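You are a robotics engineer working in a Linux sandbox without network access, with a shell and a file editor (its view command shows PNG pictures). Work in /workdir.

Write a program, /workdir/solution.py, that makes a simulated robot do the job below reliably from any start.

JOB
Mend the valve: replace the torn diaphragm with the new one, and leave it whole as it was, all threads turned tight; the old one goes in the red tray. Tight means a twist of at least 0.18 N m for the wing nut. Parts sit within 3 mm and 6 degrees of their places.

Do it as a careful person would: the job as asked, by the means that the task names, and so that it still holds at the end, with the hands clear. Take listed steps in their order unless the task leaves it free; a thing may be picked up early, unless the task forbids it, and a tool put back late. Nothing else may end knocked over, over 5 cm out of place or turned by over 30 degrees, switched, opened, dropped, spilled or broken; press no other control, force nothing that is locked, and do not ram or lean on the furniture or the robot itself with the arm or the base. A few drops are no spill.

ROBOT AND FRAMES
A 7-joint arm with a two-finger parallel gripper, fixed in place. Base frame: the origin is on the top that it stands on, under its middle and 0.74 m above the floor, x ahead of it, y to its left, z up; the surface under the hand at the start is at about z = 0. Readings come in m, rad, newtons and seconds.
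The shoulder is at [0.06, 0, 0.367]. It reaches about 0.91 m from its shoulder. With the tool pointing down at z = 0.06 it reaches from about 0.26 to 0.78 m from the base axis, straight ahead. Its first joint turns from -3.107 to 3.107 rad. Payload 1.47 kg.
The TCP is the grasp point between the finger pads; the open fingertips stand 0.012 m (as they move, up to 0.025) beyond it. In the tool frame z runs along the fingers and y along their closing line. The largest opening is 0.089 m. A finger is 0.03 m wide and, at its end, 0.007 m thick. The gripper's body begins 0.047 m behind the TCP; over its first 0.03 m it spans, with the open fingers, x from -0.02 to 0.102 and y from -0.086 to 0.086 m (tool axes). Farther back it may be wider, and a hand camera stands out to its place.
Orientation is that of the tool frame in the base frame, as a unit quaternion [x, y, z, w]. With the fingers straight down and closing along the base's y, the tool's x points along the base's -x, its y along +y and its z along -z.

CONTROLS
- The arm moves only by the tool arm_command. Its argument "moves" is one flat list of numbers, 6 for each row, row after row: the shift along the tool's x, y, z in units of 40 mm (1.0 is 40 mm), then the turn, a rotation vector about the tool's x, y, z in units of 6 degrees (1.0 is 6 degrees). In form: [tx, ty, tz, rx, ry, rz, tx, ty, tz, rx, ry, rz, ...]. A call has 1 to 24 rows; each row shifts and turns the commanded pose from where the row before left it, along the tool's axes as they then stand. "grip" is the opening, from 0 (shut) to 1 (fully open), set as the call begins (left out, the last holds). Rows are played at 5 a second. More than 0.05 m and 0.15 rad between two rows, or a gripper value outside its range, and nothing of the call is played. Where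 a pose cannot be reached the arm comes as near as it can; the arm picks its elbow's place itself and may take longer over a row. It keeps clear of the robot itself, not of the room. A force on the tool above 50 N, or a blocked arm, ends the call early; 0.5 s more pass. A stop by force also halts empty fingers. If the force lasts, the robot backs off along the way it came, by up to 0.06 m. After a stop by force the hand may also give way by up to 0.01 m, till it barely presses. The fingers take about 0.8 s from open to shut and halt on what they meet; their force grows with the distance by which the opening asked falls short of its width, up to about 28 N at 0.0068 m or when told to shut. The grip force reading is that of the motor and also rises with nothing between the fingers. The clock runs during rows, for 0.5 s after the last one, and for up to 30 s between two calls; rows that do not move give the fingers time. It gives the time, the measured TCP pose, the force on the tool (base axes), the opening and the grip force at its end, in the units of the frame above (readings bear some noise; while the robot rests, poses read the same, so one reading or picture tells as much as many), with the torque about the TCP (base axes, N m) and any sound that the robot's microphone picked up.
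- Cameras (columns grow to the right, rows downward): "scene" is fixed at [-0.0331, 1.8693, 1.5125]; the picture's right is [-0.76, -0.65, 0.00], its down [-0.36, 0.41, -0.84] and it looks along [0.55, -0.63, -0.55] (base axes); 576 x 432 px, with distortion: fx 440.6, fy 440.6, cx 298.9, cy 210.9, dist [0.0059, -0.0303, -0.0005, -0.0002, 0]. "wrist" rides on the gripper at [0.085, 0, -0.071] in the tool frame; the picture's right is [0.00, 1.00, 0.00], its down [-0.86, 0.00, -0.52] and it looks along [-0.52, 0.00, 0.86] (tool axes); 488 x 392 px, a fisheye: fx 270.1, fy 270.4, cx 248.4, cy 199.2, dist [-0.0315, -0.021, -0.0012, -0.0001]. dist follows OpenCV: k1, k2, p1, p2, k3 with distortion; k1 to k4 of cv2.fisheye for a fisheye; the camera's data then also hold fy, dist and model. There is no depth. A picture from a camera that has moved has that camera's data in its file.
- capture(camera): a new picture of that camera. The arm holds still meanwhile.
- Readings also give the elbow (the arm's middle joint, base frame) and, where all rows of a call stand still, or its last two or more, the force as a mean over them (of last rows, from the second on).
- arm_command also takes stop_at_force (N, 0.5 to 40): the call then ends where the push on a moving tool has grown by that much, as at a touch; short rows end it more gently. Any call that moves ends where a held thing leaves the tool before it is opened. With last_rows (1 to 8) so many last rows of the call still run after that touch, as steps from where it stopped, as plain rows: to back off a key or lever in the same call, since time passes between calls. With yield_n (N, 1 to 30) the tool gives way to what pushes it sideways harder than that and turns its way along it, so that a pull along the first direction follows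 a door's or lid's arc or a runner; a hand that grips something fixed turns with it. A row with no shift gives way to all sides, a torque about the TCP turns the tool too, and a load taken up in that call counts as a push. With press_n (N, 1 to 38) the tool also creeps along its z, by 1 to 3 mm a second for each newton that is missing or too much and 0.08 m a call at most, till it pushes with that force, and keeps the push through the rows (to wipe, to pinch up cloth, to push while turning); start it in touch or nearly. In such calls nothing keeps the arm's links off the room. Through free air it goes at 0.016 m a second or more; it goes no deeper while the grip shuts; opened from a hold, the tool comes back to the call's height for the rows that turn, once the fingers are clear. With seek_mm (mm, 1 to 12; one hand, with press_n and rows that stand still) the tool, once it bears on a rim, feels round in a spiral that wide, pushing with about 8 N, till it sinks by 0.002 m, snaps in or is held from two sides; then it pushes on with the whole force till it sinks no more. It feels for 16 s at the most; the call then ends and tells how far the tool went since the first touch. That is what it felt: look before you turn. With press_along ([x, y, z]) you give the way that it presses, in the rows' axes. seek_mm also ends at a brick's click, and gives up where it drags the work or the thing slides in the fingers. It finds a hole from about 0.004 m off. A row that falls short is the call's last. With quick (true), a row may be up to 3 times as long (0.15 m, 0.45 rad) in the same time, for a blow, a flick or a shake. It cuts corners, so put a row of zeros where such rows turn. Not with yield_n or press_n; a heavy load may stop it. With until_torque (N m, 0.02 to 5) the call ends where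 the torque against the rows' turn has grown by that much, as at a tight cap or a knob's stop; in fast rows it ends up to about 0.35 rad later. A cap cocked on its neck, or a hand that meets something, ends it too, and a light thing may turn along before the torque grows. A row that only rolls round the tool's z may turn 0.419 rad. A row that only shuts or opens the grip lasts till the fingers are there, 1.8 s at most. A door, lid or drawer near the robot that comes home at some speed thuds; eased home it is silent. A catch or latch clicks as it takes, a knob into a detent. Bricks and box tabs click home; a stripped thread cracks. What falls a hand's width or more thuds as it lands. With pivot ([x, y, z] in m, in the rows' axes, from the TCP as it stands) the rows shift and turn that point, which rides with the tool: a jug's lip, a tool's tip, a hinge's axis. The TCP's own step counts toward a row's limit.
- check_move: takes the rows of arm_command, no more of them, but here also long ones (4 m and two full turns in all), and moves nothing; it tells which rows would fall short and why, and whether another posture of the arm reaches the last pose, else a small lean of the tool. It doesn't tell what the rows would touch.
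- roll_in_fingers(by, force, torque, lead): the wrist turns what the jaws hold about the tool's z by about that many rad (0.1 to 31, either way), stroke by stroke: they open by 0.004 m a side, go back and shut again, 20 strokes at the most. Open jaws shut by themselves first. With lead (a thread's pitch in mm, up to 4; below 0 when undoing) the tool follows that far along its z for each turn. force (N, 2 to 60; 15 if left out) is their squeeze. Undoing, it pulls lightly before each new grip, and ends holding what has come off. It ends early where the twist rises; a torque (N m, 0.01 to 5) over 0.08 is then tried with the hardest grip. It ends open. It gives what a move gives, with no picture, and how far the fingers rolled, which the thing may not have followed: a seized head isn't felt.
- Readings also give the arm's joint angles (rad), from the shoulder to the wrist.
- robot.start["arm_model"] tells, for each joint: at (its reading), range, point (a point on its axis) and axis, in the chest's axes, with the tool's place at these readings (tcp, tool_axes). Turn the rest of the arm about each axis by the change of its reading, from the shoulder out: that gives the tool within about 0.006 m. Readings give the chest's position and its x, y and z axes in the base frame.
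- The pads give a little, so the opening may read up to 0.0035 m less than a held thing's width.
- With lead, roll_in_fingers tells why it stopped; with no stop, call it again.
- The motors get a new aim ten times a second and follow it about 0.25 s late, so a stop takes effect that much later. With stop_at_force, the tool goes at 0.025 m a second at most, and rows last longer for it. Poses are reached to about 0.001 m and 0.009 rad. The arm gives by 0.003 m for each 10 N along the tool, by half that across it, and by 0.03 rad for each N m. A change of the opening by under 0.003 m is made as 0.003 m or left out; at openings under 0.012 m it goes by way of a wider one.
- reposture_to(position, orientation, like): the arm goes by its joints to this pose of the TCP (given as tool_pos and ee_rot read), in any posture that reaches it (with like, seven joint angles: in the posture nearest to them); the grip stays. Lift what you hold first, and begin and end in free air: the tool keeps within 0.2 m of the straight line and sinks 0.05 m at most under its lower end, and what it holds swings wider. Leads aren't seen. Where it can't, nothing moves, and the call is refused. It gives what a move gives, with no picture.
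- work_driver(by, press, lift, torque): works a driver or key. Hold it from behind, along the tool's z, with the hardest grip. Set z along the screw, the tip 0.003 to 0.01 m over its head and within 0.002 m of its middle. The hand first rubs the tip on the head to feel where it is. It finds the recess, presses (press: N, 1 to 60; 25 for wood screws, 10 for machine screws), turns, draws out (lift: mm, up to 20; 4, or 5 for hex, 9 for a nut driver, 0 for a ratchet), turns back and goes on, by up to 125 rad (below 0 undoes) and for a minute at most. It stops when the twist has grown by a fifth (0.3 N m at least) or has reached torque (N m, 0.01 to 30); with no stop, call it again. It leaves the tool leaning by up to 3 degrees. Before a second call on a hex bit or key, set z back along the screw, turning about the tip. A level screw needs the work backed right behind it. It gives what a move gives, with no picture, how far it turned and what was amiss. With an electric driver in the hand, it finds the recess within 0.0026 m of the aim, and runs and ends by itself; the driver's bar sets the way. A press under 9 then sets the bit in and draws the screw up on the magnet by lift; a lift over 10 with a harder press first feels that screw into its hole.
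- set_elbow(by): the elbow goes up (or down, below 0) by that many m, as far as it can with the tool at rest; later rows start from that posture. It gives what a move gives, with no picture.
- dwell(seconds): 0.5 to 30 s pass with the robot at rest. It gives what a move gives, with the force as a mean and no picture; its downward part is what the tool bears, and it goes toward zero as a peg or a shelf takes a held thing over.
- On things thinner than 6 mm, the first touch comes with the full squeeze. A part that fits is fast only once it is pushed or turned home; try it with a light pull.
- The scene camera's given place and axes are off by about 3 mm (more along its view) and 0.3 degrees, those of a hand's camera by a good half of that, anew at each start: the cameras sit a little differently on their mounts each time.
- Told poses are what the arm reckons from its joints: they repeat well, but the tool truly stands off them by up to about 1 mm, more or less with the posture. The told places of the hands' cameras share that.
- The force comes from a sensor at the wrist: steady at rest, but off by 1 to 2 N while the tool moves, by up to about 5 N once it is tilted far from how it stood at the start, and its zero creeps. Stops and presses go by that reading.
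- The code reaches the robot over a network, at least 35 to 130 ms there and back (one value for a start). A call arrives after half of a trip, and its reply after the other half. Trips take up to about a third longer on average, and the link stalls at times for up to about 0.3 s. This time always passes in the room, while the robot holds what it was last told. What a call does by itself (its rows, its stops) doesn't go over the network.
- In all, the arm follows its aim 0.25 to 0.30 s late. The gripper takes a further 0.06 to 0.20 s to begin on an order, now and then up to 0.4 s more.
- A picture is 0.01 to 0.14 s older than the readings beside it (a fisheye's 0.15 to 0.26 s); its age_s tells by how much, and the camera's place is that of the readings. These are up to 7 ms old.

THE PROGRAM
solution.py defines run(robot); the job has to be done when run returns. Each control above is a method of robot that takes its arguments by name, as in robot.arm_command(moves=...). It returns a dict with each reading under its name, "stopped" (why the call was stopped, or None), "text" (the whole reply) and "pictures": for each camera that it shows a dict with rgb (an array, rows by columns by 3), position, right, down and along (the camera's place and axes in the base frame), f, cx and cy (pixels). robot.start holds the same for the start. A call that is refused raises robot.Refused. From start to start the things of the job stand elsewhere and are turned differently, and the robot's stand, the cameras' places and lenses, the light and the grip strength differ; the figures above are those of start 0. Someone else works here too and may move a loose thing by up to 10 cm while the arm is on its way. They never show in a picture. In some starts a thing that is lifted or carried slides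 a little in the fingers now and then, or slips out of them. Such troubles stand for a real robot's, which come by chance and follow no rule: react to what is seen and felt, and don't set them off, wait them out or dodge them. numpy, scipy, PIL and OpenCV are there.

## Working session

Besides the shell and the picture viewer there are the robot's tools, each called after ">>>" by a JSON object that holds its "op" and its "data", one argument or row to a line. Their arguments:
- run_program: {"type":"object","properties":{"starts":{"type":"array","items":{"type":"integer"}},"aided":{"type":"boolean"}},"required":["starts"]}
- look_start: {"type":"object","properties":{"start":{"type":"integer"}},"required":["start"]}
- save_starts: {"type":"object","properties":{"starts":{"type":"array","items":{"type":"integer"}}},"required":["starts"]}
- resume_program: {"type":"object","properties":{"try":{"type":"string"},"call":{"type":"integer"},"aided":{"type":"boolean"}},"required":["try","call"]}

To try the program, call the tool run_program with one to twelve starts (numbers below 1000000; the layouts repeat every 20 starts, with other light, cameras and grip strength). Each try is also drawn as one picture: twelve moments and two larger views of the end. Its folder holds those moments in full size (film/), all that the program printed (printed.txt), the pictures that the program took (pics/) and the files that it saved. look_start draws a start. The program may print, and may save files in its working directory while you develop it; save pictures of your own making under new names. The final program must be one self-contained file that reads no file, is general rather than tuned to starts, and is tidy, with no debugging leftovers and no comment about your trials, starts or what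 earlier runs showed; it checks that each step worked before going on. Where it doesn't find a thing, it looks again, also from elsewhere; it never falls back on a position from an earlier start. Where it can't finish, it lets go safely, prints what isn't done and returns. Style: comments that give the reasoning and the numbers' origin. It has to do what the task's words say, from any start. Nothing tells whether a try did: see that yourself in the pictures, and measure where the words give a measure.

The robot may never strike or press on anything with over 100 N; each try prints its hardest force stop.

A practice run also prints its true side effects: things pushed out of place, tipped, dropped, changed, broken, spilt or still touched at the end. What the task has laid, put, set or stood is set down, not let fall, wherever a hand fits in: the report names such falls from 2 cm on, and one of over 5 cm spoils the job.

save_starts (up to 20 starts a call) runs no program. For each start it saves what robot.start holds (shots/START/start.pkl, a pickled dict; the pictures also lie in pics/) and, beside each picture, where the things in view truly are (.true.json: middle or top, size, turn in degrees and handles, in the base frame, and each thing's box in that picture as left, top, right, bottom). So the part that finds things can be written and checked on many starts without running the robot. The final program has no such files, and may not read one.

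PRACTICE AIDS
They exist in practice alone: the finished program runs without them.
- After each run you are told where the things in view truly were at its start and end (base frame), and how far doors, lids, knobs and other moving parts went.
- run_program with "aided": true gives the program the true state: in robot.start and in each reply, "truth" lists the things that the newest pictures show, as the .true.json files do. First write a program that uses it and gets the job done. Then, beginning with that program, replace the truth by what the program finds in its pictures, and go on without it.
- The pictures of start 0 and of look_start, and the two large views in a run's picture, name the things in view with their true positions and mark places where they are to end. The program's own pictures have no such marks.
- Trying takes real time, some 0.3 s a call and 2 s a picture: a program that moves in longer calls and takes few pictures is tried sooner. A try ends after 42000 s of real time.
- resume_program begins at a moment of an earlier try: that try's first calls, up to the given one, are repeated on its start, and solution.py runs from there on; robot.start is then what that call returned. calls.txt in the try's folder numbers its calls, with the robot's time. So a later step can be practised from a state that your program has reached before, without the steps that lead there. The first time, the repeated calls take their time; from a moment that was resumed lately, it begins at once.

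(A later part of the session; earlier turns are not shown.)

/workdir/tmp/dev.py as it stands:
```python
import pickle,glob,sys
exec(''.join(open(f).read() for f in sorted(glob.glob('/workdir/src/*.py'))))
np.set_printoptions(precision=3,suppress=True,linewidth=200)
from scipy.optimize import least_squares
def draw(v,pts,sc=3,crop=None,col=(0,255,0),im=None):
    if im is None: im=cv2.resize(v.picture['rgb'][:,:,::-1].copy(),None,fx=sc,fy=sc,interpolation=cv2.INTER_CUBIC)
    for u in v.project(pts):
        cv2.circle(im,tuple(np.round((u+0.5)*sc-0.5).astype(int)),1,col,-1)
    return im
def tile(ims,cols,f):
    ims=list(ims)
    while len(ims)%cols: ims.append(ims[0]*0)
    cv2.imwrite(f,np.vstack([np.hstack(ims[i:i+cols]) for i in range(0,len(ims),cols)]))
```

```bash
cd /workdir; cat src/h_job.py; cat tmp/hooks.py
```

```text
# --------------------------------------------------------------------------
# The repair
# --------------------------------------------------------------------------

# The fingers close on a nut's hub, and turn this far before its wings bear on them.
WING_LAG = 18 * DEG
# 0.18 N m is asked for. The margin is three times the scatter of a mean of three readings;
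# much more would turn the loose valve on the bench.
TIGHT = 0.25


class Repair(Handler):
    """Takes the valve apart and puts it together again."""

    def __init__(self, robot):
        super().__init__(robot)
        self.unsettled = False
        self.axis = None

    def heading_at(self, part):
        """The hand's yaw over a part's seat: the coil, nuts and bracket set it, and the round
        parts are taken from the side, where both studs are in view."""
        scene = self.scene
        along = yaw_of(scene.seat_of(part)[1]) if part.period else yaw_of(scene.axes) + np.pi / 2
        return bearing(scene.position) + wrap(along - bearing(scene.position), np.pi)

    def look_at_seat(self, part):
        """Bring the open hand over a part on the valve; returns the picture from there."""
        def above():
            return backed_off(usual_hold(part, self.heading_at(part)).tool_pose(part.position, part.axes))
        return self.hover_at_valve(above, usual_hold(part, 0.0).opening)

    def grip_on_valve(self, part):
        self.look_at_seat(part)
        hold = usual_hold(part, self.heading_at(part))
        self.axis = hold.tool_pose(part.position, part.axes)[0]
        part.failed_grips.append((part.position, self.arm.aim_axes))
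        # After two vain tries it is not as it is thought to be. A nut can't have left its stud.
        if len(part.failed_grips) > 2 and not part.is_nut:
            part.where, part.failed_grips = 'lost', []
            raise Trouble(f'the {part.name} is not in its seat')
        self.approach(part, hold)
        self.close_on(part, hold)
        part.failed_grips = []

    def take_from_valve(self, part):
        self.grip_on_valve(part)
        if part.is_nut:
            self.unscrew(part)
        self.lift(part)

    # ---- wing nuts

    def turn_nut(self, nut, roll, **options):
        """With the hub held, roll the hand to there and follow the thread; returns whether it was stopped."""
        arm = self.arm
        before = roll_of(self.axis, arm.aim_axes)
        climb = max((roll - before) / (2 * np.pi) * PITCH, -max(nut.rise, 0.0))
        stopped = arm.move(self.axis + climb * UP, pointing_down(bearing(self.axis) + roll), free=False, **options)
        nut.rise += (roll_of(self.axis, arm.axes) - before) / (2 * np.pi) * PITCH
        self.axis[2] += climb
        self.scene.turn_on_seat(nut, yaw_of(arm.axes) - np.sign(roll - before) * WING_LAG)
        return bool(stopped)

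    def regrip(self, nut, back):
        """Open, roll half a turn back round the nut and take its hub again."""
        arm = self.arm
        # A grip beside the stud's axis shows as a side force; the arm gives 0.15 mm a newton across.
        self.axis[:2] += np.clip((arm.force - self.idle_force)[:2] * 0.06 * MM, -0.5 * MM, 0.5 * MM)
        self.axis[2] = nut.seat[2] + max(nut.rise, 0.0) + nut.tips + TIP
        axes = about_z(back * np.pi) @ arm.aim_axes
        arm.rest(1, nut.hold.opening)
        if arm.move(arm.aim, axes, turn=0.4, after=1):
            raise Trouble(f'the fingers caught on the {nut.name}')
        arm.settle(self.axis, axes, 0.6 * MM)
        self.close_on(nut, nut.hold)

    def unscrew(self, nut):
        """Half turns anticlockwise, till a light pull lifts the nut."""
        arm = self.arm
        for _ in range(20):
            if self.turn_nut(nut, 90 * DEG):
                raise Trouble(f'the {nut.name} does not turn')
            if nut.rise > nut.proud - 0.3 * MM:
                start = arm.position[2]
                for _ in range(8):
                    arm.move(arm.aim + MM * UP, free=False, after=3)
                    if arm.force[2] - self.idle_force[2] < -2.5:
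                        break
                    if arm.position[2] - start > 3 * MM:
                        nut.hold, nut.rise = usual_hold(nut, yaw_of(arm.axes)), nut.proud
                        return
                arm.move(self.axis, free=False)
            self.regrip(nut, -1)
        raise Trouble(f'the {nut.name} does not come off')

    def tighten(self, nut):
        """Turn by 5 degrees, or about 0.04 N m, at a time till the nut is tight; False if the wrist runs out
        of roll first. The twist is read right after each step, as it relaxes at rest."""
        arm, twists = self.arm, [0.0] * 3
        while np.mean(twists[-3:]) < TIGHT:
            roll = roll_of(self.axis, arm.aim_axes) - 5 * DEG
            if roll < -155 * DEG:
                return False
            if self.turn_nut(nut, roll):
                raise Trouble(f'the hand was stopped at the {nut.name}')
            twists.append(arm.twist - self.idle_twist)
        return True

    def screw_on(self, nut):
        """Half turns clockwise till the nut seats, then tighten it."""
        arm = self.arm
        for _ in range(18):
            seated = self.turn_nut(nut, -90 * DEG, until_torque=0.1) or arm.twist - self.idle_twist > 0.1
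            if seated and self.tighten(nut):
                break
            self.regrip(nut, 1)
        else:
            nut.rise = nut.proud
            self.take_off_again(nut, 'does not run down')
        if nut.rise > 1.2 * MM:
            self.take_off_again(nut, 'binds before it is down')
        nut.rise, nut.fastened = 0.0, True
        arm.rest(4, nut.hold.opening)
        self.go(arm.position + HOVER * UP)

    # ---- the cap

    def press_home(self, cap):
        """Push the cap on with the shut fingertips, harder each time, till it is heard to snap."""
        arm = self.arm
        for force in (18, 28, 38):
            if 'snap' in arm.sounds:
                break
            self.look_at_seat(cap)
            top = cap.position + (cap.height + TIP) * UP
            self.go(top + 8 * MM * UP, opening=0.0, after=4)
            if not self.feel_towards(top - 3 * MM * UP):
                cap.where = 'lost'
                raise Trouble('the cap is not under the fingertips')
            arm.press(force, 12)
            self.go(top + 20 * MM * UP)
        if 'snap' not in arm.sounds:
            self.grip_on_valve(cap)
            self.take_off_again(cap, 'does not snap home')
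        cap.fastened = True

    def take_off_again(self, part, complaint):
        if part.is_nut:
            self.unscrew(part)
        self.lift(part)
        raise Trouble(f'the {part.name} {complaint}')

    # ---- fitting

    def seat_pose(self, part):
        """The tool pose that puts the held part in its seat; a nut's leaves the wrist half a turn to go."""
        position, axes = self.scene.seat_of(part)
        position[2] = part.seat[2] + part.proud
        if part.is_nut or not part.period:
            yaw = bearing(position) + 90 * DEG if part.is_nut else self.heading_at(part)
            axes = pointing_down(yaw) @ part.hold.turn
        return part.hold.tool_pose(position, axes)

    def insert(self, part):
        """Lower the held part into its seat. Where it catches on a rim, it stands 3 mm or more too high:
        a push lets the chamfers work, and if that fails the hand feels round for the way in."""
        arm = self.arm

        def above():
            position, axes = self.seat_pose(part)
            return at_height(position, self.safe_levels([(position, axes)])[0]), axes
        self.hover_at_valve(above)
        position, axes = self.seat_pose(part)
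        entrance = position + (part.entry - part.proud + 7 * MM) * UP
        self.go(at_height(position, arm.aim[2]), axes)
        if self.feel_towards(entrance, 4.0, 4 * MM):
            raise Trouble(f'something is in the way of the {part.name}')
        arm.settle(entrance, axes, 0.3 * MM)
        for _ in range(3):
            if not self.feel_towards(position - 4 * MM * UP):
                raise Trouble(f'the {part.name} meets no seat')
            for options in ({}, {'seek_mm': 3}):
                if arm.position[2] - position[2] > (1.8 if options else 0.8) * MM:
                    arm.press(6, **options)
                    self.check_hold()
            if arm.position[2] - position[2] <= 1.8 * MM:
                return
        raise Trouble(f'the {part.name} does not go into its place')

    def fit(self, part):
        arm, scene = self.arm, self.scene
        arm.sounds = ''
        self.insert(part)
        if part.is_nut:
            part.where, part.rise, self.axis = 'valve', part.proud, arm.position
            return self.screw_on(part)
        self.let_go(part)
        part.where = part.put = 'valve'
        scene.set_valve(scene.position, scene.axes)
        self.check_seat(part)

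    def check_seat(self, part):
        """See that a part sits in its seat. Nothing but the hand has set the coil's turn, so that is measured."""
        scene = self.scene
        view = self.look_at_seat(part)
        if not scene.shows_seated(view, part):
            part.where = 'lost'
        elif part.name == 'coil':
            roll = roll_of(self.arm.aim, self.arm.aim_axes)
            self.travel(self.arm.aim, about_z(-np.copysign(np.pi / 2, roll)) @ self.arm.aim_axes)
            axes = scene.read_turn([view, self.look()], part)
            if not scene.in_seat(part, part.position, axes):
                part.lay(part.position, axes)

    # ---- the order of work

    def arrived(self, part, goal):
        if goal == 'valve':
            return part.where == 'valve' and (part.fastened or not part.proud)
        if goal == 'tray':
            return part.where == 'loose' and part.put == 'tray' and self.scene.in_red_tray(part)
        return (part.where == 'loose' and part.upright and part.spot is not None
                and level_distance(part.position, part.spot) < 20 * MM)

    def locate(self, part, goal):
        """Find a lost part. If it fell on the open valve, it may have upset what was already in there."""
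        scene = self.scene
        over_valve = level_distance(part.position, scene.position) < 50 * MM
        try:
            self.find_part(part)
        except Missing:
            # A part that was felt to go home, and shows nowhere else, is there but hard to see.
            if part.put != 'valve':
                raise
            part.lay(*scene.seat_of(part))
        if not part.is_nut and scene.in_seat(part, part.position, part.axes):
            part.where = 'valve'
            scene.set_valve(scene.position, scene.axes)
        if goal == 'valve' and over_valve and scene.parts['bonnet'].where != 'valve':
            for other in scene.having('valve'):
                if other is not part:
                    self.check_seat(other)

    def advance(self, part, goal):
        """One step towards having the part on the bench, in the red tray or on the valve.
        A part that can't be taken in the usual hold is first stood on a free spot."""
        if part.where == 'lost':
            return self.locate(part, goal)
        if part.where == goal == 'valve':
            if not part.is_nut:
                return self.press_home(part)
            self.grip_on_valve(part)
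            return self.screw_on(part)
        if part.where == 'valve':
            self.take_from_valve(part)
        elif part.where == 'loose':
            self.pick_up(part)
        if goal == 'bench' or not part.hold.usual:
            self.set_down(part, self.scene.free_spots(part), 'bench')
        elif goal == 'tray':
            self.discard(part)
        else:
            self.fit(part)

    def get_clear(self):
        """After a step that failed, bring the hand into free air. A hold that has failed is not trusted again."""
        arm, part = self.arm, self.held
        arm.resync()
        if part:
            part.hold.usual = False
        else:
            arm.rest(4, max(arm.gap, 36 * MM))
        self.feel_towards(backed_off((arm.aim, arm.aim_axes), 20 * MM)[0], 10.0, 5 * MM)
        level = self.safe_levels([(arm.aim, arm.aim_axes)])[0] if part else 0.17
        self.feel_towards(at_height(arm.aim, max(arm.aim[2], level)), 10.0, 5 * MM)
        self.unsettled = False

    def work_through(self, steps):
        """Work on the first of the steps (part, goal) that isn't done, till all are. A part that is off the valve
        but can't be got where it should go is left for later, as the rest may make room."""
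        effort, left = Counter(), set()
        while pending := [(part, goal) for part, goal in steps if part not in left and not self.arrived(part, goal)]:
            part, goal = pending[0]
            effort[part] += 1
            try:
                if self.unsettled:
                    self.get_clear()
                self.advance(part, goal)
            except Trouble as trouble:
                print(f'Setback: {trouble}.')
                self.unsettled = True
                effort[part] += 10 * isinstance(trouble, Missing)
            if effort[part] > 30 and not self.arrived(part, goal):
                if goal == 'valve' or part.where in ('valve', 'hand'):
                    raise Trouble(f'the {part.name} cannot be brought to the {goal}')
                left.add(part)

    def mend(self):
        """The leaflet's order, backwards and then forwards."""
        *outer, torn, spare = self.scene.parts.values()
        self.survey()
        self.work_through([(part, 'bench') for part in outer] + [(torn, 'tray')])
        # The spare has only been seen from afar.
        spare.where = 'lost'
        self.work_through([(part, 'valve') for part in [spare, *outer[::-1]]])
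        if torn.where == 'loose' and not self.scene.track_part(self.look_down_on(torn.position, 0.12), torn):
            torn.where = 'lost'
        self.work_through([(torn, 'tray')])

    def withdraw(self):
        """Put down what is still held, and take the open hand up and away from the work."""
        arm, part = self.arm, self.held
        if self.unsettled or part:
            self.get_clear()
        if part:
            try:
                self.set_down(part, self.scene.free_spots(part), 'bench')
            except Trouble:
                if self.held:
                    self.feel_towards(at_height(arm.aim, 0.0), 4.0, 3 * MM)
                    self.let_go(part)
        self.go(at_height(arm.aim, max(arm.aim[2], 0.2)))
        self.go(at_height(arm.aim, SURVEY_HEIGHT), opening=FULL_OPENING)

    def unfinished(self):
        *outer, torn, spare = self.scene.parts.values()
        notes = [] if self.arrived(torn, 'tray') else ['the torn diaphragm has not been laid in the red tray']
        if torn.where == 'valve':
            outer = [part for part in outer if part.where != 'valve' or part.rise]
        return notes + [f'the {part.name} is not {"fastened" if part.where == "valve" else "in its place"}'
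                        for part in [spare, *outer[::-1]] if not self.arrived(part, 'valve')]


def run(robot):
    repair = Repair(robot)
    for stage in (repair.mend, repair.withdraw):
        try:
            stage()
        except Trouble as trouble:
            print(f'Stopped: {trouble}.')
    notes = repair.unfinished()
    print('Not done: ' + '; '.join(notes) + '.' if notes else 'The valve is mended.')


# ---- dev hooks
import pickle, builtins, traceback, time as _time, functools
_f=open('log.txt','w')
np.set_printoptions(precision=1,suppress=True,linewidth=250)
_D=[0]; _N=[0,0]; _H=[None]
def log(*a): builtins.print(' '*_D[0]+' '.join(str(x) for x in a),file=_f,flush=True)
def print(*a): builtins.print(*a); log('PRINT',*a)
def _state(h):
    sc=h.scene
    return dict(valve=(sc.position,sc.axes),mount=h.arm.mount.copy(),
        parts={n:dict(where=p.where,position=p.position,axes=p.axes,hold=None if p.hold is None else dict(offset=p.hold.offset,turn=p.hold.turn,opening=p.hold.opening,usual=p.hold.usual,pinch=p.pinches.index(p.hold.pinch)),
                      seat_yaw=p.seat_yaw,spot=p.spot,rise=p.rise,put=p.put,fastened=p.fastened) for n,p in sc.parts.items()},
        bare=np.packbits(sc.bare),red=np.packbits(sc.red),aim=(h.arm.aim.copy(),h.arm.aim_axes.copy()),idle=(h.idle_force,h.idle_twist),call=_N[1])
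_call=Arm.call
def _cl(self,control,**a):
    _N[1]+=1
    r=_call(self,control,**a)
    st=r.get('stopped')
    if r.get('heard') or (st and 'as much as was asked' not in st): log('! c%d'%_N[1],r.get('time_s'),st,r.get('heard') or '')
    if control=='check_move' and 'every row is in reach' not in r['text']: log('  unreachable:',r['text'][:160].replace('\n',' '))
    return r
Arm.call=_cl
_look=Arm.look
def _lk(self):
    v=_look(self); _N[0]+=1
    pickle.dump(dict(pic=v.picture,gap=v.gap,truth=self.now.get('truth'),where=[f.name for f in traceback.extract_stack()[-9:-1]],**_state(_H[0])),open('p%03d.pkl'%_N[0],'wb'))
    return v
Arm.look=_lk
_init=Handler.__init__
def _in(self,robot): _init(self,robot); _H[0]=self
Handler.__init__=_in
_TN={'cap':'coil cap','coil':'solenoid coil','bracket':'clamp bracket','bonnet':'valve bonnet'}
def _truth(part):
    nm=_TN.get(part.name,'wing nut' if 'nut' in part.name else part.name)
    ts=[t for t in _H[0].arm.now.get('truth') or [] if nm in t['name']]
    if not ts or part.position is None: return ''
    c=part.position+part.axes@[0.005*(part.name=='coil'),0,part.height/2]
    t=min(ts,key=lambda t:np.linalg.norm(np.array(t['centre'])-c))
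    return 'TRUE-est %s tilt %s/%.0f yaw %.0f'%((np.array(t['centre'])-c)*1000,t['tilt'],np.degrees(np.arccos(np.clip(part.axes[2,2],-1,1))),np.degrees(wrap(t['yaw']*DEG-yaw_of(part.axes)-np.pi/2*(part.name=='coil'))))
def _now():
    a=_H[0].arm; l=a.now
    return 'p %s yaw %.0f lean %.0f F %s Mz %.2f gap %.1f'%(a.position*1000,np.degrees(yaw_of(a.axes)),np.degrees(np.arcsin(a.axes[2,0])),np.array(l['force']),l['moment'][2],l['finger_gap']*1000)
def _trace(cls,name,deep=True,extra=None):
    fn=getattr(cls,name)
    @functools.wraps(fn)
    def w(self,*a,**k):
        part=next((x for x in a if isinstance(x,Part)),None); t0=_time.process_time()
        head='%s(%s)'%(name,', '.join([part.name+':'+part.where]*1+[x for x in a if isinstance(x,str)]) if part else '')
        if deep: log('%.0fs c%d >'%(_H[0].arm.now['time_s'],_N[1]),head); _D[0]+=1
        try: r=fn(self,*a,**k)
        except Trouble as e:
            _D[0]-=deep; log('c%d X'%_N[1],head,e,'|',_now(),'q',np.array(_H[0].arm.now['joint angles'])); raise
        _D[0]-=deep; cpu=_time.process_time()-t0
        if not deep: log('c%d p%d'%(_N[1],_N[0]),head,'->',r if isinstance(r,(bool,np.bool_)) else '',extra(self,part,a) if extra else _now(),'cpu %.1f'%cpu if cpu>3 else '')
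        return r
    setattr(cls,name,w)
def _pp(self,part,a): return 'at %s tilt %.0f %s'%(part.position*1000,np.degrees(np.arccos(np.clip(part.axes[2,2],-1,1))),_truth(part)) if part.position is not None else ''
for n in 'survey find_valve find_part pick_up set_down discard straighten'.split()[:-1]: _trace(Handler,n)
for n in 'take_from_valve fit screw_on press_home get_clear withdraw'.split(): _trace(Repair,n)
for n in 'approach close_on lift let_go'.split(): _trace(Handler,n,False)
for n in 'insert unscrew tighten'.split(): _trace(Repair,n,False)
_trace(Repair,'turn_nut',False,lambda s,p,a:'rise %.2f '%(p.rise*1000)+_now())
_trace(Repair,'check_seat',False,lambda s,p,a:p.where+' '+_truth(p))
_trace(Arm,'press',False); _trace(Arm,'reposture',False)
_trace(Scene,'search_part',False,_pp)
_adv=Repair.advance
def _ad(self,part,goal):
    pickle.dump(_state(self),open('s%04d.pkl'%_N[1],'wb')); return _adv(self,part,goal)
Repair.advance=_ad
_tv=Scene.track_valve
def _tv2(self,view):
    p,y=self.position,yaw_of(self.axes); ok=_tv(self,view)
    log('valve p%d'%_N[0],ok,(self.position-p)[:2]*1000,'%.2f'%np.degrees(wrap(yaw_of(self.axes)-y)),'agree %.2f'%agreement([view],placed(VALVE_BODY,self.axes,self.position),self.solids('valve','loose','hand')))
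    return ok
Scene.track_valve=_tv2
_tp=Scene.track_part
def _tp2(self,view,part):
    p,y=part.position,yaw_of(part.axes); ok=_tp(self,view,part)
    log('part p%d'%_N[0],part.name,ok,(part.position-p)[:2]*1000,'%.1f'%np.degrees(wrap(yaw_of(part.axes)-y)),'agree %.2f'%agreement([view],part.shape,self.all_but(part)),_truth(part))
    return ok
Scene.track_part=_tp2
_ap=Handler.approach
def _ap2(self,part,hold):
    if not hold.usual: log('hold pinch',part.pinches.index(hold.pinch),'offset',hold.offset*1000,'opening %.0f'%(hold.opening*1000),'righting %.0f'%np.degrees(righting_lean(part,hold.turn)))
    return _ap(self,part,hold)
Handler.approach=_ap2
def _restore(job,s):
    sc=job.scene; sc.position,sc.axes=s['valve']; job.arm.mount[:]=s['mount']; job.arm.aim,job.arm.aim_axes=s['aim']; job.idle_force,job.idle_twist=s['idle']
    sc.bare,sc.red=(np.unpackbits(s[k])[:len(CELLS)].reshape(BENCH.shape[:2]).astype(bool) for k in('bare','red'))
    for n,d in s['parts'].items():
        p=sc.parts[n]
        for k in 'where position axes seat_yaw spot rise put fastened'.split(): setattr(p,k,d[k])
        h=d['hold']; p.hold=h and Hold(p.pinches[h['pinch']],h['offset'],h['turn'],h['opening'],h['usual'])
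_run=run
def run(robot):
    t0=_time.process_time()
    try: _run(robot); log('END cpu %.0f'%(_time.process_time()-t0))
    except Exception: log(traceback.format_exc()); builtins.print('FAILED',traceback.format_exc()[-600:])
```

```bash
cd /workdir; nproc; cat tmp/t12.py; cat tmp/st.py; cat tmp/sum.py; cat tmp/show.py; ls runs; head -5 runs/024_start7/calls.txt; ls runs/024_start7 | head -20
```

```text
2
exec(open('/workdir/tmp/st.py').read())
import collections
res=collections.defaultdict(list); ims=[]
for r in sorted(glob.glob('runs/02[14]_*')):
    rr=r.split('/')[-1]
    for f in sorted(glob.glob(r+'/p*.pkl')):
        n=int(f[-7:-4]); d=pickle.load(open(f,'rb'))
        if 'insert' not in d['where']: continue
        d=load(rr,n); sc=scene_from(d); v=d['view']; P=sc.having('hand')[0]
        p,a=P.hold.part_pose(v.tool,v.tool_axes); o=sc.all_but(P)
        zs=np.arange(-4,14,0.5); ag=[(confirmed([v],placed(P.solids,a,p+z*MM*v.tool_axes[:,2]),o,fingers=0.5*MM)-.3).sum() for z in zs]
        k=np.argmax(ag); far=max(g for z,g in zip(zs,ag) if abs(z-zs[k])>2)
        res[P.name].append('%s %.1f(%.0f/%.0f)'%(rr[9:],zs[k],ag[k],far))
        if rr=='024_start2' or (rr=='024_start7' and P.name=='bonnet'): ims.append(crop(v,p+a[:,2]*P.height/2,45 if P.radius>.02 else 25,260,placed(P.solids,a,p),rr+' p%d'%n))
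for k,x in res.items(): print(k,'|',' '.join(x))
tile(ims,5,'tmp/a.png')
exec(open('/workdir/tmp/dev.py').read())
import re
def load(r,n):
    d=pickle.load(open(f'/workdir/runs/{r}/p{n:03d}.pkl','rb')); d['view']=View(d['pic'],d['gap'],d['mount']); return d
def scene_from(s):
    sc=Scene(); sc.position,sc.axes=s['valve']
    sc.bare,sc.red=(np.unpackbits(s[k])[:len(CELLS)].reshape(BENCH.shape[:2]).astype(bool) for k in('bare','red'))
    for n,d in s['parts'].items():
        p=sc.parts[n]
        for k in 'where position axes seat_yaw spot rise put fastened'.split(): setattr(p,k,d[k])
        h=d['hold']; p.hold=h and Hold(p.pinches[h['pinch']],h['offset'],h['turn'],h['opening'],h['usual'])
    return sc
def crop(v,m,half,S=250,shape=None,txt='',others=()):
    dist=np.linalg.norm(m-v.eye); u=v.project(m); r=half*MM/dist*270
    M=np.array([[S/2/r,0,S/2-u[0]*S/2/r],[0,S/2/r,S/2-u[1]*S/2/r]])
    im=cv2.warpAffine((255*(v.picture['rgb'][:,:,::-1]/255.)**0.75).astype(np.uint8),M,(S,S),flags=cv2.INTER_CUBIC)
    if shape is not None:
        for q in v.project(v.edges(shape,others,spacing=1.5*MM)[0]): cv2.circle(im,tuple(np.round(M@[*q,1]).astype(int)),1,(0,255,0),-1)
    cv2.putText(im,txt,(2,12),0,.4,(255,255,255)); return im
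import sys,glob,re
for r in sorted(sum([glob.glob('/workdir/runs/%s*'%a) for a in sys.argv[1:]],[])):
    L=open(r+'/log.txt').read().split('\n'); print('==',r.split('/')[-1],L[-2][:80] if len(L)>1 else '')
    for i,l in enumerate(L):
        s=l.strip()
        show=('PRINT' in s and 'mended' not in s) or (s.startswith('!') and not re.search(r'torque grew|it sank|None (pop|snap)',s)) or 'search_part' in s and 'new diaphragm' not in s or re.match(r'(valve|part) p\d+ .*False',s) or s.startswith('hold pinch') or 'check_seat' in s and '->  valve' not in s
        m=re.match(r'valve p\d+ True \[ *(\S+) +(\S+) *\] (\S+) agree (\S+)',s)
        if m and (max(abs(float(m[1])),abs(float(m[2])))>2.5 or abs(float(m[3]))>1.5 or float(m[4])<.55): show=True
        m=re.match(r'part p\d+ .* True \[ *(\S+) +(\S+) *\] (\S+) agree (\S+)',s)
        if m and (max(abs(float(m[1])),abs(float(m[2])))>3 or float(m[4])<.52): show=True
        if show: print('  ',s[:190])
exec(open('/workdir/tmp/st.py').read())
# show.py run part half n1 n2 ...   (part 'valve' = centre of the valve at z=.06)
r,name,half=sys.argv[1],sys.argv[2],float(sys.argv[3]); ims=[]
for n in map(int,sys.argv[4:]):
    d=load(r,n); sc=scene_from(d)
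    if name=='valve': m=sc.position+[0,0,.06]; shape=None
    elif name[0] in '0123456789': m=np.array(eval(name))*MM; shape=None
    else: P=[p for k,p in sc.parts.items() if name.strip('-') in k][0]; m=P.middle; shape=None if name[-1]=='-' else P.shape
    ims.append(crop(d['view'],m,half,320,shape,'p%d'%n))
tile(ims,min(4,len(ims)),'/workdir/tmp/a.png')
002_start1
003_start15
004_start17
005_start17
006_start17
007_start17
008_start17
009_start17
010_start17
011_start17
012_start17
013_start17
014_start17
015_start0
015_start13
015_start14
015_start16
015_start3
015_start7
016_start14
016_start7
017_start3
018_start0
018_start1
018_start13
018_start2
018_start4
018_start7
019_start13
020_start0
020_start13
020_start16
020_start3
020_start5
020_start9
021_start0
021_start1
022_start1
023_start1
024_start0
024_start14
024_start18
024_start2
024_start4
024_start7
025_start14
026_start14
1 1.0 s arm_command
2 4.3 s reposture_to
3 5.3 s arm_command
4 5.3 s capture
5 9.2 s arm_command
calls.txt
film
film.png
log.txt
p001.pkl
p002.pkl
p003.pkl
p004.pkl
p005.pkl
p006.pkl
p007.pkl
p008.pkl
p009.pkl
p010.pkl
p011.pkl
p012.pkl
p013.pkl
p014.pkl
p015.pkl
p016.pkl
```

```bash
cd /workdir; time python3 tmp/t12.py; grep -n "bonnet" runs/024_start7/log.txt | head -60
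```

```text
new diaphragm | 0 -2.5(9/3) 1 13.5(9/9) 0 1.0(8/6) 14 1.0(7/7) 18 13.5(9/5) 2 2.0(6/6) 4 -1.0(6/3) 7 1.0(3/1)
plunger | 0 -1.0(12/8) 1 -2.0(11/4) 0 -1.0(12/2) 14 -1.0(11/4) 18 0.0(11/1) 2 -0.5(11/5) 4 -1.0(11/2) 7 -2.0(8/6)
bonnet | 0 -1.5(72/42) 1 0.0(73/42) 0 -1.0(63/30) 14 -0.5(58/32) 18 0.0(67/41) 2 0.0(57/31) 4 -0.5(55/23) 7 6.0(57/31) 7 0.0(59/33)
bracket | 1 -0.5(85/36) 0 0.0(98/21) 14 0.0(96/15) 18 0.5(106/22) 2 0.5(88/33) 4 -0.5(98/10) 7 0.5(95/37)
second wing nut | 1 1.0(52/34) 0 0.0(41/19) 14 0.0(52/37) 2 0.5(8/2) 4 0.0(45/28) 7 1.0(38/31)
first wing nut | 1 -0.5(52/37) 0 0.0(38/22) 14 -0.5(49/36) 2 0.5(47/29) 4 0.5(45/27) 7 0.0(19/12)
coil | 1 -0.5(82/33) 0 -0.5(40/15) 14 0.0(75/39) 2 0.0(73/28) 4 0.0(36/3) 4 0.0(51/14) 7 1.0(56/20) 7 0.0(55/21)
cap | 1 0.0(25/13) 0 -1.0(20/8) 14 0.0(24/7) 2 0.0(25/12) 4 -0.5(21/4) 7 0.5(23/12)
99:490s c231 > take_from_valve(bonnet:valve)
101: c235 p19 approach(bonnet:valve) ->  p [354.3 -63.4 111.7] yaw -30 lean 0 F [-0.4 -0.3  0.1] Mz -0.01 gap 36.3 
102: c236 p19 close_on(bonnet:valve) ->  p [354.4 -63.5 111.7] yaw -30 lean 0 F [-0.1  0.   0.2] Mz -0.01 gap 14.7 
103: c238 p19 lift(bonnet:valve) ->  p [354.8 -63.5 157.1] yaw -30 lean 0 F [-0.2  0.   0. ] Mz -0.01 gap 14.7 
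104:506s c238 > set_down(bonnet:hand, bench)
105: c244 p19 let_go(bonnet:hand) ->  p [448.  176.6 108.7] yaw 24 lean 0 F [-0.1 -0.1 -0.2] Mz 0.00 gap 36.7 
106: part p20 bonnet True [ 0.1 -0.2] 0.0 agree 0.77 TRUE-est [-0.  -0.   0.4] tilt 0/0 yaw -0
164:710s c349 > pick_up(bonnet:loose)
165: part p40 bonnet True [0.3 0.3] 0.0 agree 0.79 TRUE-est [-0.3 -0.3  0.4] tilt 0/0 yaw -0
166: c356 p40 approach(bonnet:lost) ->  p [448.4 176.2  67.3] yaw 30 lean -0 F [0.  0.5 0.2] Mz -0.01 gap 36.7 
167: part p41 bonnet True [ 0.1 -0.2] 0.0 agree 0.80 TRUE-est [-0.4 -0.2  0.4] tilt 0/0 yaw -0
168: c358 p41 close_on(bonnet:lost) ->  p [448.5 176.4  67.1] yaw 30 lean -0 F [0.2 0.4 0.6] Mz 0.00 gap 14.7 
169: c360 p41 lift(bonnet:lost) ->  p [448.4 176.5  79.7] yaw 30 lean -0 F [0.1 0.3 0. ] Mz 0.00 gap 14.7 
170:727s c360 > fit(bonnet:hand)
179: c378 X insert(bonnet:hand) the bonnet does not go into its place | p [353.3 -65.2 116.8] yaw -26 lean 2 F [5.1 2.5 4.2] Mz -0.05 gap 14.5 q [-2.4 -0.7  1.9  2.5 -2.  -0.7  2.2]
180:c378 X fit(bonnet:hand) the bonnet does not go into its place | p [353.3 -65.2 116.8] yaw -26 lean 2 F [5.1 2.5 4.2] Mz -0.05 gap 14.5 q [-2.4 -0.7  1.9  2.5 -2.  -0.7  2.2]
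181:PRINT Setback: the bonnet does not go into its place.
183:794s c380 > set_down(bonnet:hand, bench)
184: c387 p42 let_go(bonnet:hand) ->  p [448.1 176.4 114.3] yaw 24 lean -0 F [ 0.4  0.7 -0.2] Mz -0.01 gap 36.3 
185: part p43 bonnet True [-1.1  0.1] 0.0 agree 0.82 TRUE-est [-0.1  0.3  0.4] tilt 0/0 yaw -12
186:808s c388 > pick_up(bonnet:loose)
187: part p44 bonnet True [-0.1 -0. ] 0.0 agree 0.77 TRUE-est [-0.   0.3  0.4] tilt 0/0 yaw -12
188: c393 p44 approach(bonnet:lost) ->  p [447.3 175.5  66.3] yaw 30 lean 0 F [0.5 0.5 0. ] Mz -0.01 gap 36.3 
189: part p45 bonnet True [ 0.3 -0.1] 0.0 agree 0.81 TRUE-est [-0.4  0.4  0.4] tilt 0/0 yaw -12
190: c395 p45 close_on(bonnet:lost) ->  p [447.4 175.6  66.4] yaw 30 lean 0 F [0.5 0.7 0. ] Mz -0.01 gap 14.5 
191: c397 p45 lift(bonnet:lost) ->  p [447.4 175.5  78.8] yaw 30 lean 0 F [ 0.4  0.8 -0.4] Mz 0.00 gap 14.5 
192:820s c397 > fit(bonnet:hand)
200: c412 p46 insert(bonnet:hand) ->  p [355.9 -63.6 111.3] yaw -31 lean 0 F [0.4 0.5 0.6] Mz -0.01 gap 14.5 
201: c415 p46 let_go(bonnet:hand) ->  p [356.2 -63.4 153.4] yaw -31 lean 0 F [0.4 0.5 0. ] Mz 0.00 gap 36.3 
203: c417 p47 check_seat(bonnet:valve) ->  valve TRUE-est [ 1.6 -0.4  0.4] tilt 0/0 yaw -24 
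real	0m7.970s
user	0m7.815s
sys	0m0.232s
```

```bash
cd /workdir; sed -n 170,182p runs/024_start7/log.txt; for r in runs/021_start* runs/024_start*; do echo == $r; grep -E "> fit|press\(|insert\(|sank|felt|seek" $r/log.txt | awk '/> fit/{name=$0; n=0; buf=""} /press\(|^ *!/{n++; buf=buf "\n     " substr($0,1,170)} /insert\(/{ if(n>0) print name buf}' ; done
```

```text
727s c360 > fit(bonnet:hand)
 valve p42 True [ 0.3 -0.1] -0.02 agree 0.76
 c371 p42 press() ->  p [355.5 -63.9 117.4] yaw -30 lean -0 F [0.  0.6 8. ] Mz -0.01 gap 14.7 
 c372 p42 press() ->  p [354.1 -61.6 117.4] yaw -30 lean 2 F [-0.8 -3.8  6.7] Mz 0.02 gap 14.7 
 c374 p42 press() ->  p [354.5 -62.8 117. ] yaw -30 lean 1 F [-0.5 -0.7  8. ] Mz 0.01 gap 14.7 
 ! c375 771.9 stopped in row 2: it sank and bears again, or is held from two sides; the commanded pose is now the measured one 
 c375 p42 press() ->  p [355.3 -65.4 117.2] yaw -29 lean 1 F [-0.3  0.7  0. ] Mz 0.00 gap 14.5 
 c377 p42 press() ->  p [355.5 -65.4 117.1] yaw -30 lean 1 F [-1.5  1.8  8.9] Mz -0.02 gap 14.5 
 c378 p42 press() ->  p [353.3 -65.2 116.8] yaw -26 lean 2 F [5.1 2.5 4.2] Mz -0.05 gap 14.5 
 c378 X insert(bonnet:hand) the bonnet does not go into its place | p [353.3 -65.2 116.8] yaw -26 lean 2 F [5.1 2.5 4.2] Mz -0.05 gap 14.5 q [-2.4 -0.7  1.9  2.5 -2.  -0.7  2.2]
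c378 X fit(bonnet:hand) the bonnet does not go into its place | p [353.3 -65.2 116.8] yaw -26 lean 2 F [5.1 2.5 4.2] Mz -0.05 gap 14.5 q [-2.4 -0.7  1.9  2.5 -2.  -0.7  2.2]
PRINT Setback: the bonnet does not go into its place.
791s c378 > get_clear()
== runs/021_start0
634s c313 > fit(plunger:hand)
      c323 p35 press() ->  p [546.1 -28.4  94.8] yaw 48 lean 0 F [-0.1 -0.1 -0.2] Mz 0.01 gap 8.1 
== runs/021_start1
730s c342 > fit(plunger:hand)
      c352 p42 press() ->  p [ 392.8 -122.1   95.4] yaw -85 lean -0 F [-0.2  0.   0.7] Mz -0.01 gap 8.0 
1041s c505 > fit(first wing nut:hand)
      c516 p57 press() ->  p [ 350.3 -126.8  110.7] yaw 66 lean 0 F [-2.5  1.8  7.4] Mz -0.02 gap 12.4 
      ! c517 1062.4 stopped in row 2: it sank and bears again, or is held from two sides; the commanded pose is now the measured one 
      c517 p57 press() ->  p [ 349.5 -125.6  106.6] yaw 66 lean -1 F [-0.6  0.2  1.6] Mz 0.00 gap 12.4 
1285s c627 > fit(cap:hand)
      c635 p65 press() ->  p [ 392.5 -121.7  137.6] yaw -85 lean -0 F [-4.2  0.5  8.6] Mz -0.04 gap 23.6 
      ! c636 1304.1 stopped in row 2: it sank and bears again, or is held from two sides; the commanded pose is now the measured one 
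      c636 p65 press() ->  p [ 391.6 -122.5  133.9] yaw -84 lean -0 F [-0.5  1.2  1.3] Mz -0.03 gap 23.6 
== runs/024_start0
1159s c549 > fit(first wing nut:hand)
      c555 p66 press() ->  p [514.9   0.  110.6] yaw 90 lean -0 F [-3.6 -0.3  7.8] Mz 0.00 gap 12.3 
      ! c556 1174.0 stopped in row 2: it sank and bears again, or is held from two sides; the commanded pose is now the measured one 
      c556 p66 press() ->  p [513.1   0.4 106. ] yaw 90 lean 0 F [-0.2  0.1  1. ] Mz 0.03 gap 12.3 
1396s c662 > fit(cap:hand)
      c668 p74 press() ->  p [545.7 -27.9 137.2] yaw 48 lean 0 F [-0.5  1.4  5.5] Mz 0.01 gap 24.0 
      ! c669 1416.0 stopped in row 2: it sank and bears again, or is held from two sides; the commanded pose is now the measured one 
      c669 p74 press() ->  p [546.1 -27.7 133.1] yaw 49 lean -0 F [0.1 0.1 1.6] Mz 0.02 gap 24.0 
== runs/024_start14
678s c327 > fit(plunger:hand)
      c334 p38 press() ->  p [ 354.4 -154.4   96.2] yaw 40 lean 0 F [-0.1 -0.5  0.2] Mz 0.00 gap 7.9 
994s c483 > fit(first wing nut:hand)
      c493 p53 press() ->  p [ 326.9 -122.4  107. ] yaw 65 lean 0 F [-0.3  0.8 -2.8] Mz 0.00 gap 12.2 
1184s c572 > fit(coil:hand)
      c578 p56 press() ->  p [ 352.7 -154.2  153.8] yaw 40 lean 0 F [-4.7  0.6  7.6] Mz 0.01 gap 33.8 
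      ! c579 1198.8 stopped in row 2: it sank and bears again, or is held from two sides; the commanded pose is now the measured one 
      c579 p56 press() ->  p [ 349.6 -152.1  127.2] yaw 40 lean 2 F [ 0.5 -1.3  0.3] Mz 0.01 gap 33.8 
      c581 p56 press() ->  p [ 349.9 -152.3  123.5] yaw 40 lean 2 F [-1.6 -1.4  2.9] Mz 0.02 gap 33.8 
      ! c582 1210.1 stopped in row 2: it sank and bears again, or is held from two sides; the commanded pose is now the measured one 
      c582 p56 press() ->  p [ 349.8 -153.1  117.9] yaw 40 lean 3 F [ 0.  -1.4  0. ] Mz 0.01 gap 33.8 
1237s c599 > fit(cap:hand)
      c609 p61 press() ->  p [ 351.9 -153.6  132.7] yaw 41 lean 0 F [-0.6 -0.6  0.6] Mz -0.01 gap 24.1 
== runs/024_start18
== runs/024_start2
1189s c572 > fit(coil:hand)
      c579 p56 press() ->  p [435.  -12.2 148.8] yaw -83 lean 0 F [ 0.7 -2.7 -0.5] Mz -0.04 gap 34.1 
      ! c580 1214.0 stopped in row 2: it sank and bears again, or is held from two sides; the commanded pose is now the measured one 
      c580 p56 press() ->  p [435.2 -12.2 117.5] yaw -84 lean -1 F [-0.5 -0.9 -0.1] Mz -0.04 gap 34.1 
== runs/024_start4
1011s c503 > fit(first wing nut:hand)
      c513 p53 press() ->  p [424.7 -83.9 106.4] yaw 77 lean 0 F [-1.   1.7  1.9] Mz 0.00 gap 12.5 
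1221s c595 > fit(coil:hand)
      c605 p56 press() ->  p [ 458.1 -110.2  148.6] yaw 53 lean 0 F [0.8 2.3 0. ] Mz -0.01 gap 33.5 
      c606 p56 press() ->  p [ 458.2 -108.5  117. ] yaw 52 lean -1 F [-1.3 -1.2  4. ] Mz 0.02 gap 33.5 
1284s c622 > fit(coil:hand)
      c628 p61 press() ->  p [ 458.2 -109.8  148.9] yaw 53 lean 0 F [ 0.2  0.3 -1. ] Mz 0.01 gap 33.9 
      ! c629 1300.8 stopped in row 2: it sank and bears again, or is held from two sides; the commanded pose is now the measured one 
      c629 p61 press() ->  p [ 458.3 -108.3  117.6] yaw 52 lean -0 F [ 0.4  0.  -0.3] Mz 0.00 gap 33.9 
1332s c649 > fit(cap:hand)
      c659 p66 press() ->  p [ 458.8 -110.2  138.9] yaw 53 lean 0 F [-3.7  2.2  9.8] Mz 0.01 gap 24.2 
      ! c660 1354.4 stopped in row 2: it sank and bears again, or is held from two sides; the commanded pose is now the measured one 
      c660 p66 press() ->  p [ 457.5 -108.5  134.8] yaw 51 lean -1 F [ 0.1 -0.5  1.1] Mz -0.01 gap 24.2 
== runs/024_start7
727s c360 > fit(bonnet:hand)
      c371 p42 press() ->  p [355.5 -63.9 117.4] yaw -30 lean -0 F [0.  0.6 8. ] Mz -0.01 gap 14.7 
      c372 p42 press() ->  p [354.1 -61.6 117.4] yaw -30 lean 2 F [-0.8 -3.8  6.7] Mz 0.02 gap 14.7 
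      c374 p42 press() ->  p [354.5 -62.8 117. ] yaw -30 lean 1 F [-0.5 -0.7  8. ] Mz 0.01 gap 14.7 
      ! c375 771.9 stopped in row 2: it sank and bears again, or is held from two sides; the commanded pose is now the measured one 
      c375 p42 press() ->  p [355.3 -65.4 117.2] yaw -29 lean 1 F [-0.3  0.7  0. ] Mz 0.00 gap 14.5 
      c377 p42 press() ->  p [355.5 -65.4 117.1] yaw -30 lean 1 F [-1.5  1.8  8.9] Mz -0.02 gap 14.5 
      c378 p42 press() ->  p [353.3 -65.2 116.8] yaw -26 lean 2 F [5.1 2.5 4.2] Mz -0.05 gap 14.5 
820s c397 > fit(bonnet:hand)
      c408 p46 press() ->  p [355.2 -63.5 128.8] yaw -31 lean 0 F [-0.5  0.5  3. ] Mz -0.01 gap 14.5 
      ! c409 854.5 stopped in row 2: it sank and bears again, or is held from two sides; the commanded pose is now the measured one 
      c409 p46 press() ->  p [349.9 -63.2 115.9] yaw -30 lean 1 F [0.6 0.6 1. ] Mz 0.01 gap 14.5 
      c411 p46 press() ->  p [350.  -63.5 115.8] yaw -30 lean 1 F [-0.9  1.1  6.5] Mz -0.01 gap 14.5 
      ! c412 865.9 stopped in row 2: it sank and bears again, or is held from two sides; the commanded pose is now the measured one 
      c412 p46 press() ->  p [355.9 -63.6 111.3] yaw -31 lean 0 F [0.4 0.5 0.6] Mz -0.01 gap 14.5 
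1312s c639 > fit(coil:hand)
      c645 p60 press() ->  p [354.5 -61.8 134. ] yaw -30 lean 0 F [ 1.3  0.1 -0.6] Mz -0.01 gap 33.6 
      ! c646 1330.9 stopped in row 2: it sank and bears again, or is held from two sides; the commanded pose is now the measured one 
      c646 p60 press() ->  p [354.5 -61.  117.7] yaw -31 lean 0 F [-0.1 -0.1  0.4] Mz 0.00 gap 33.6 
```

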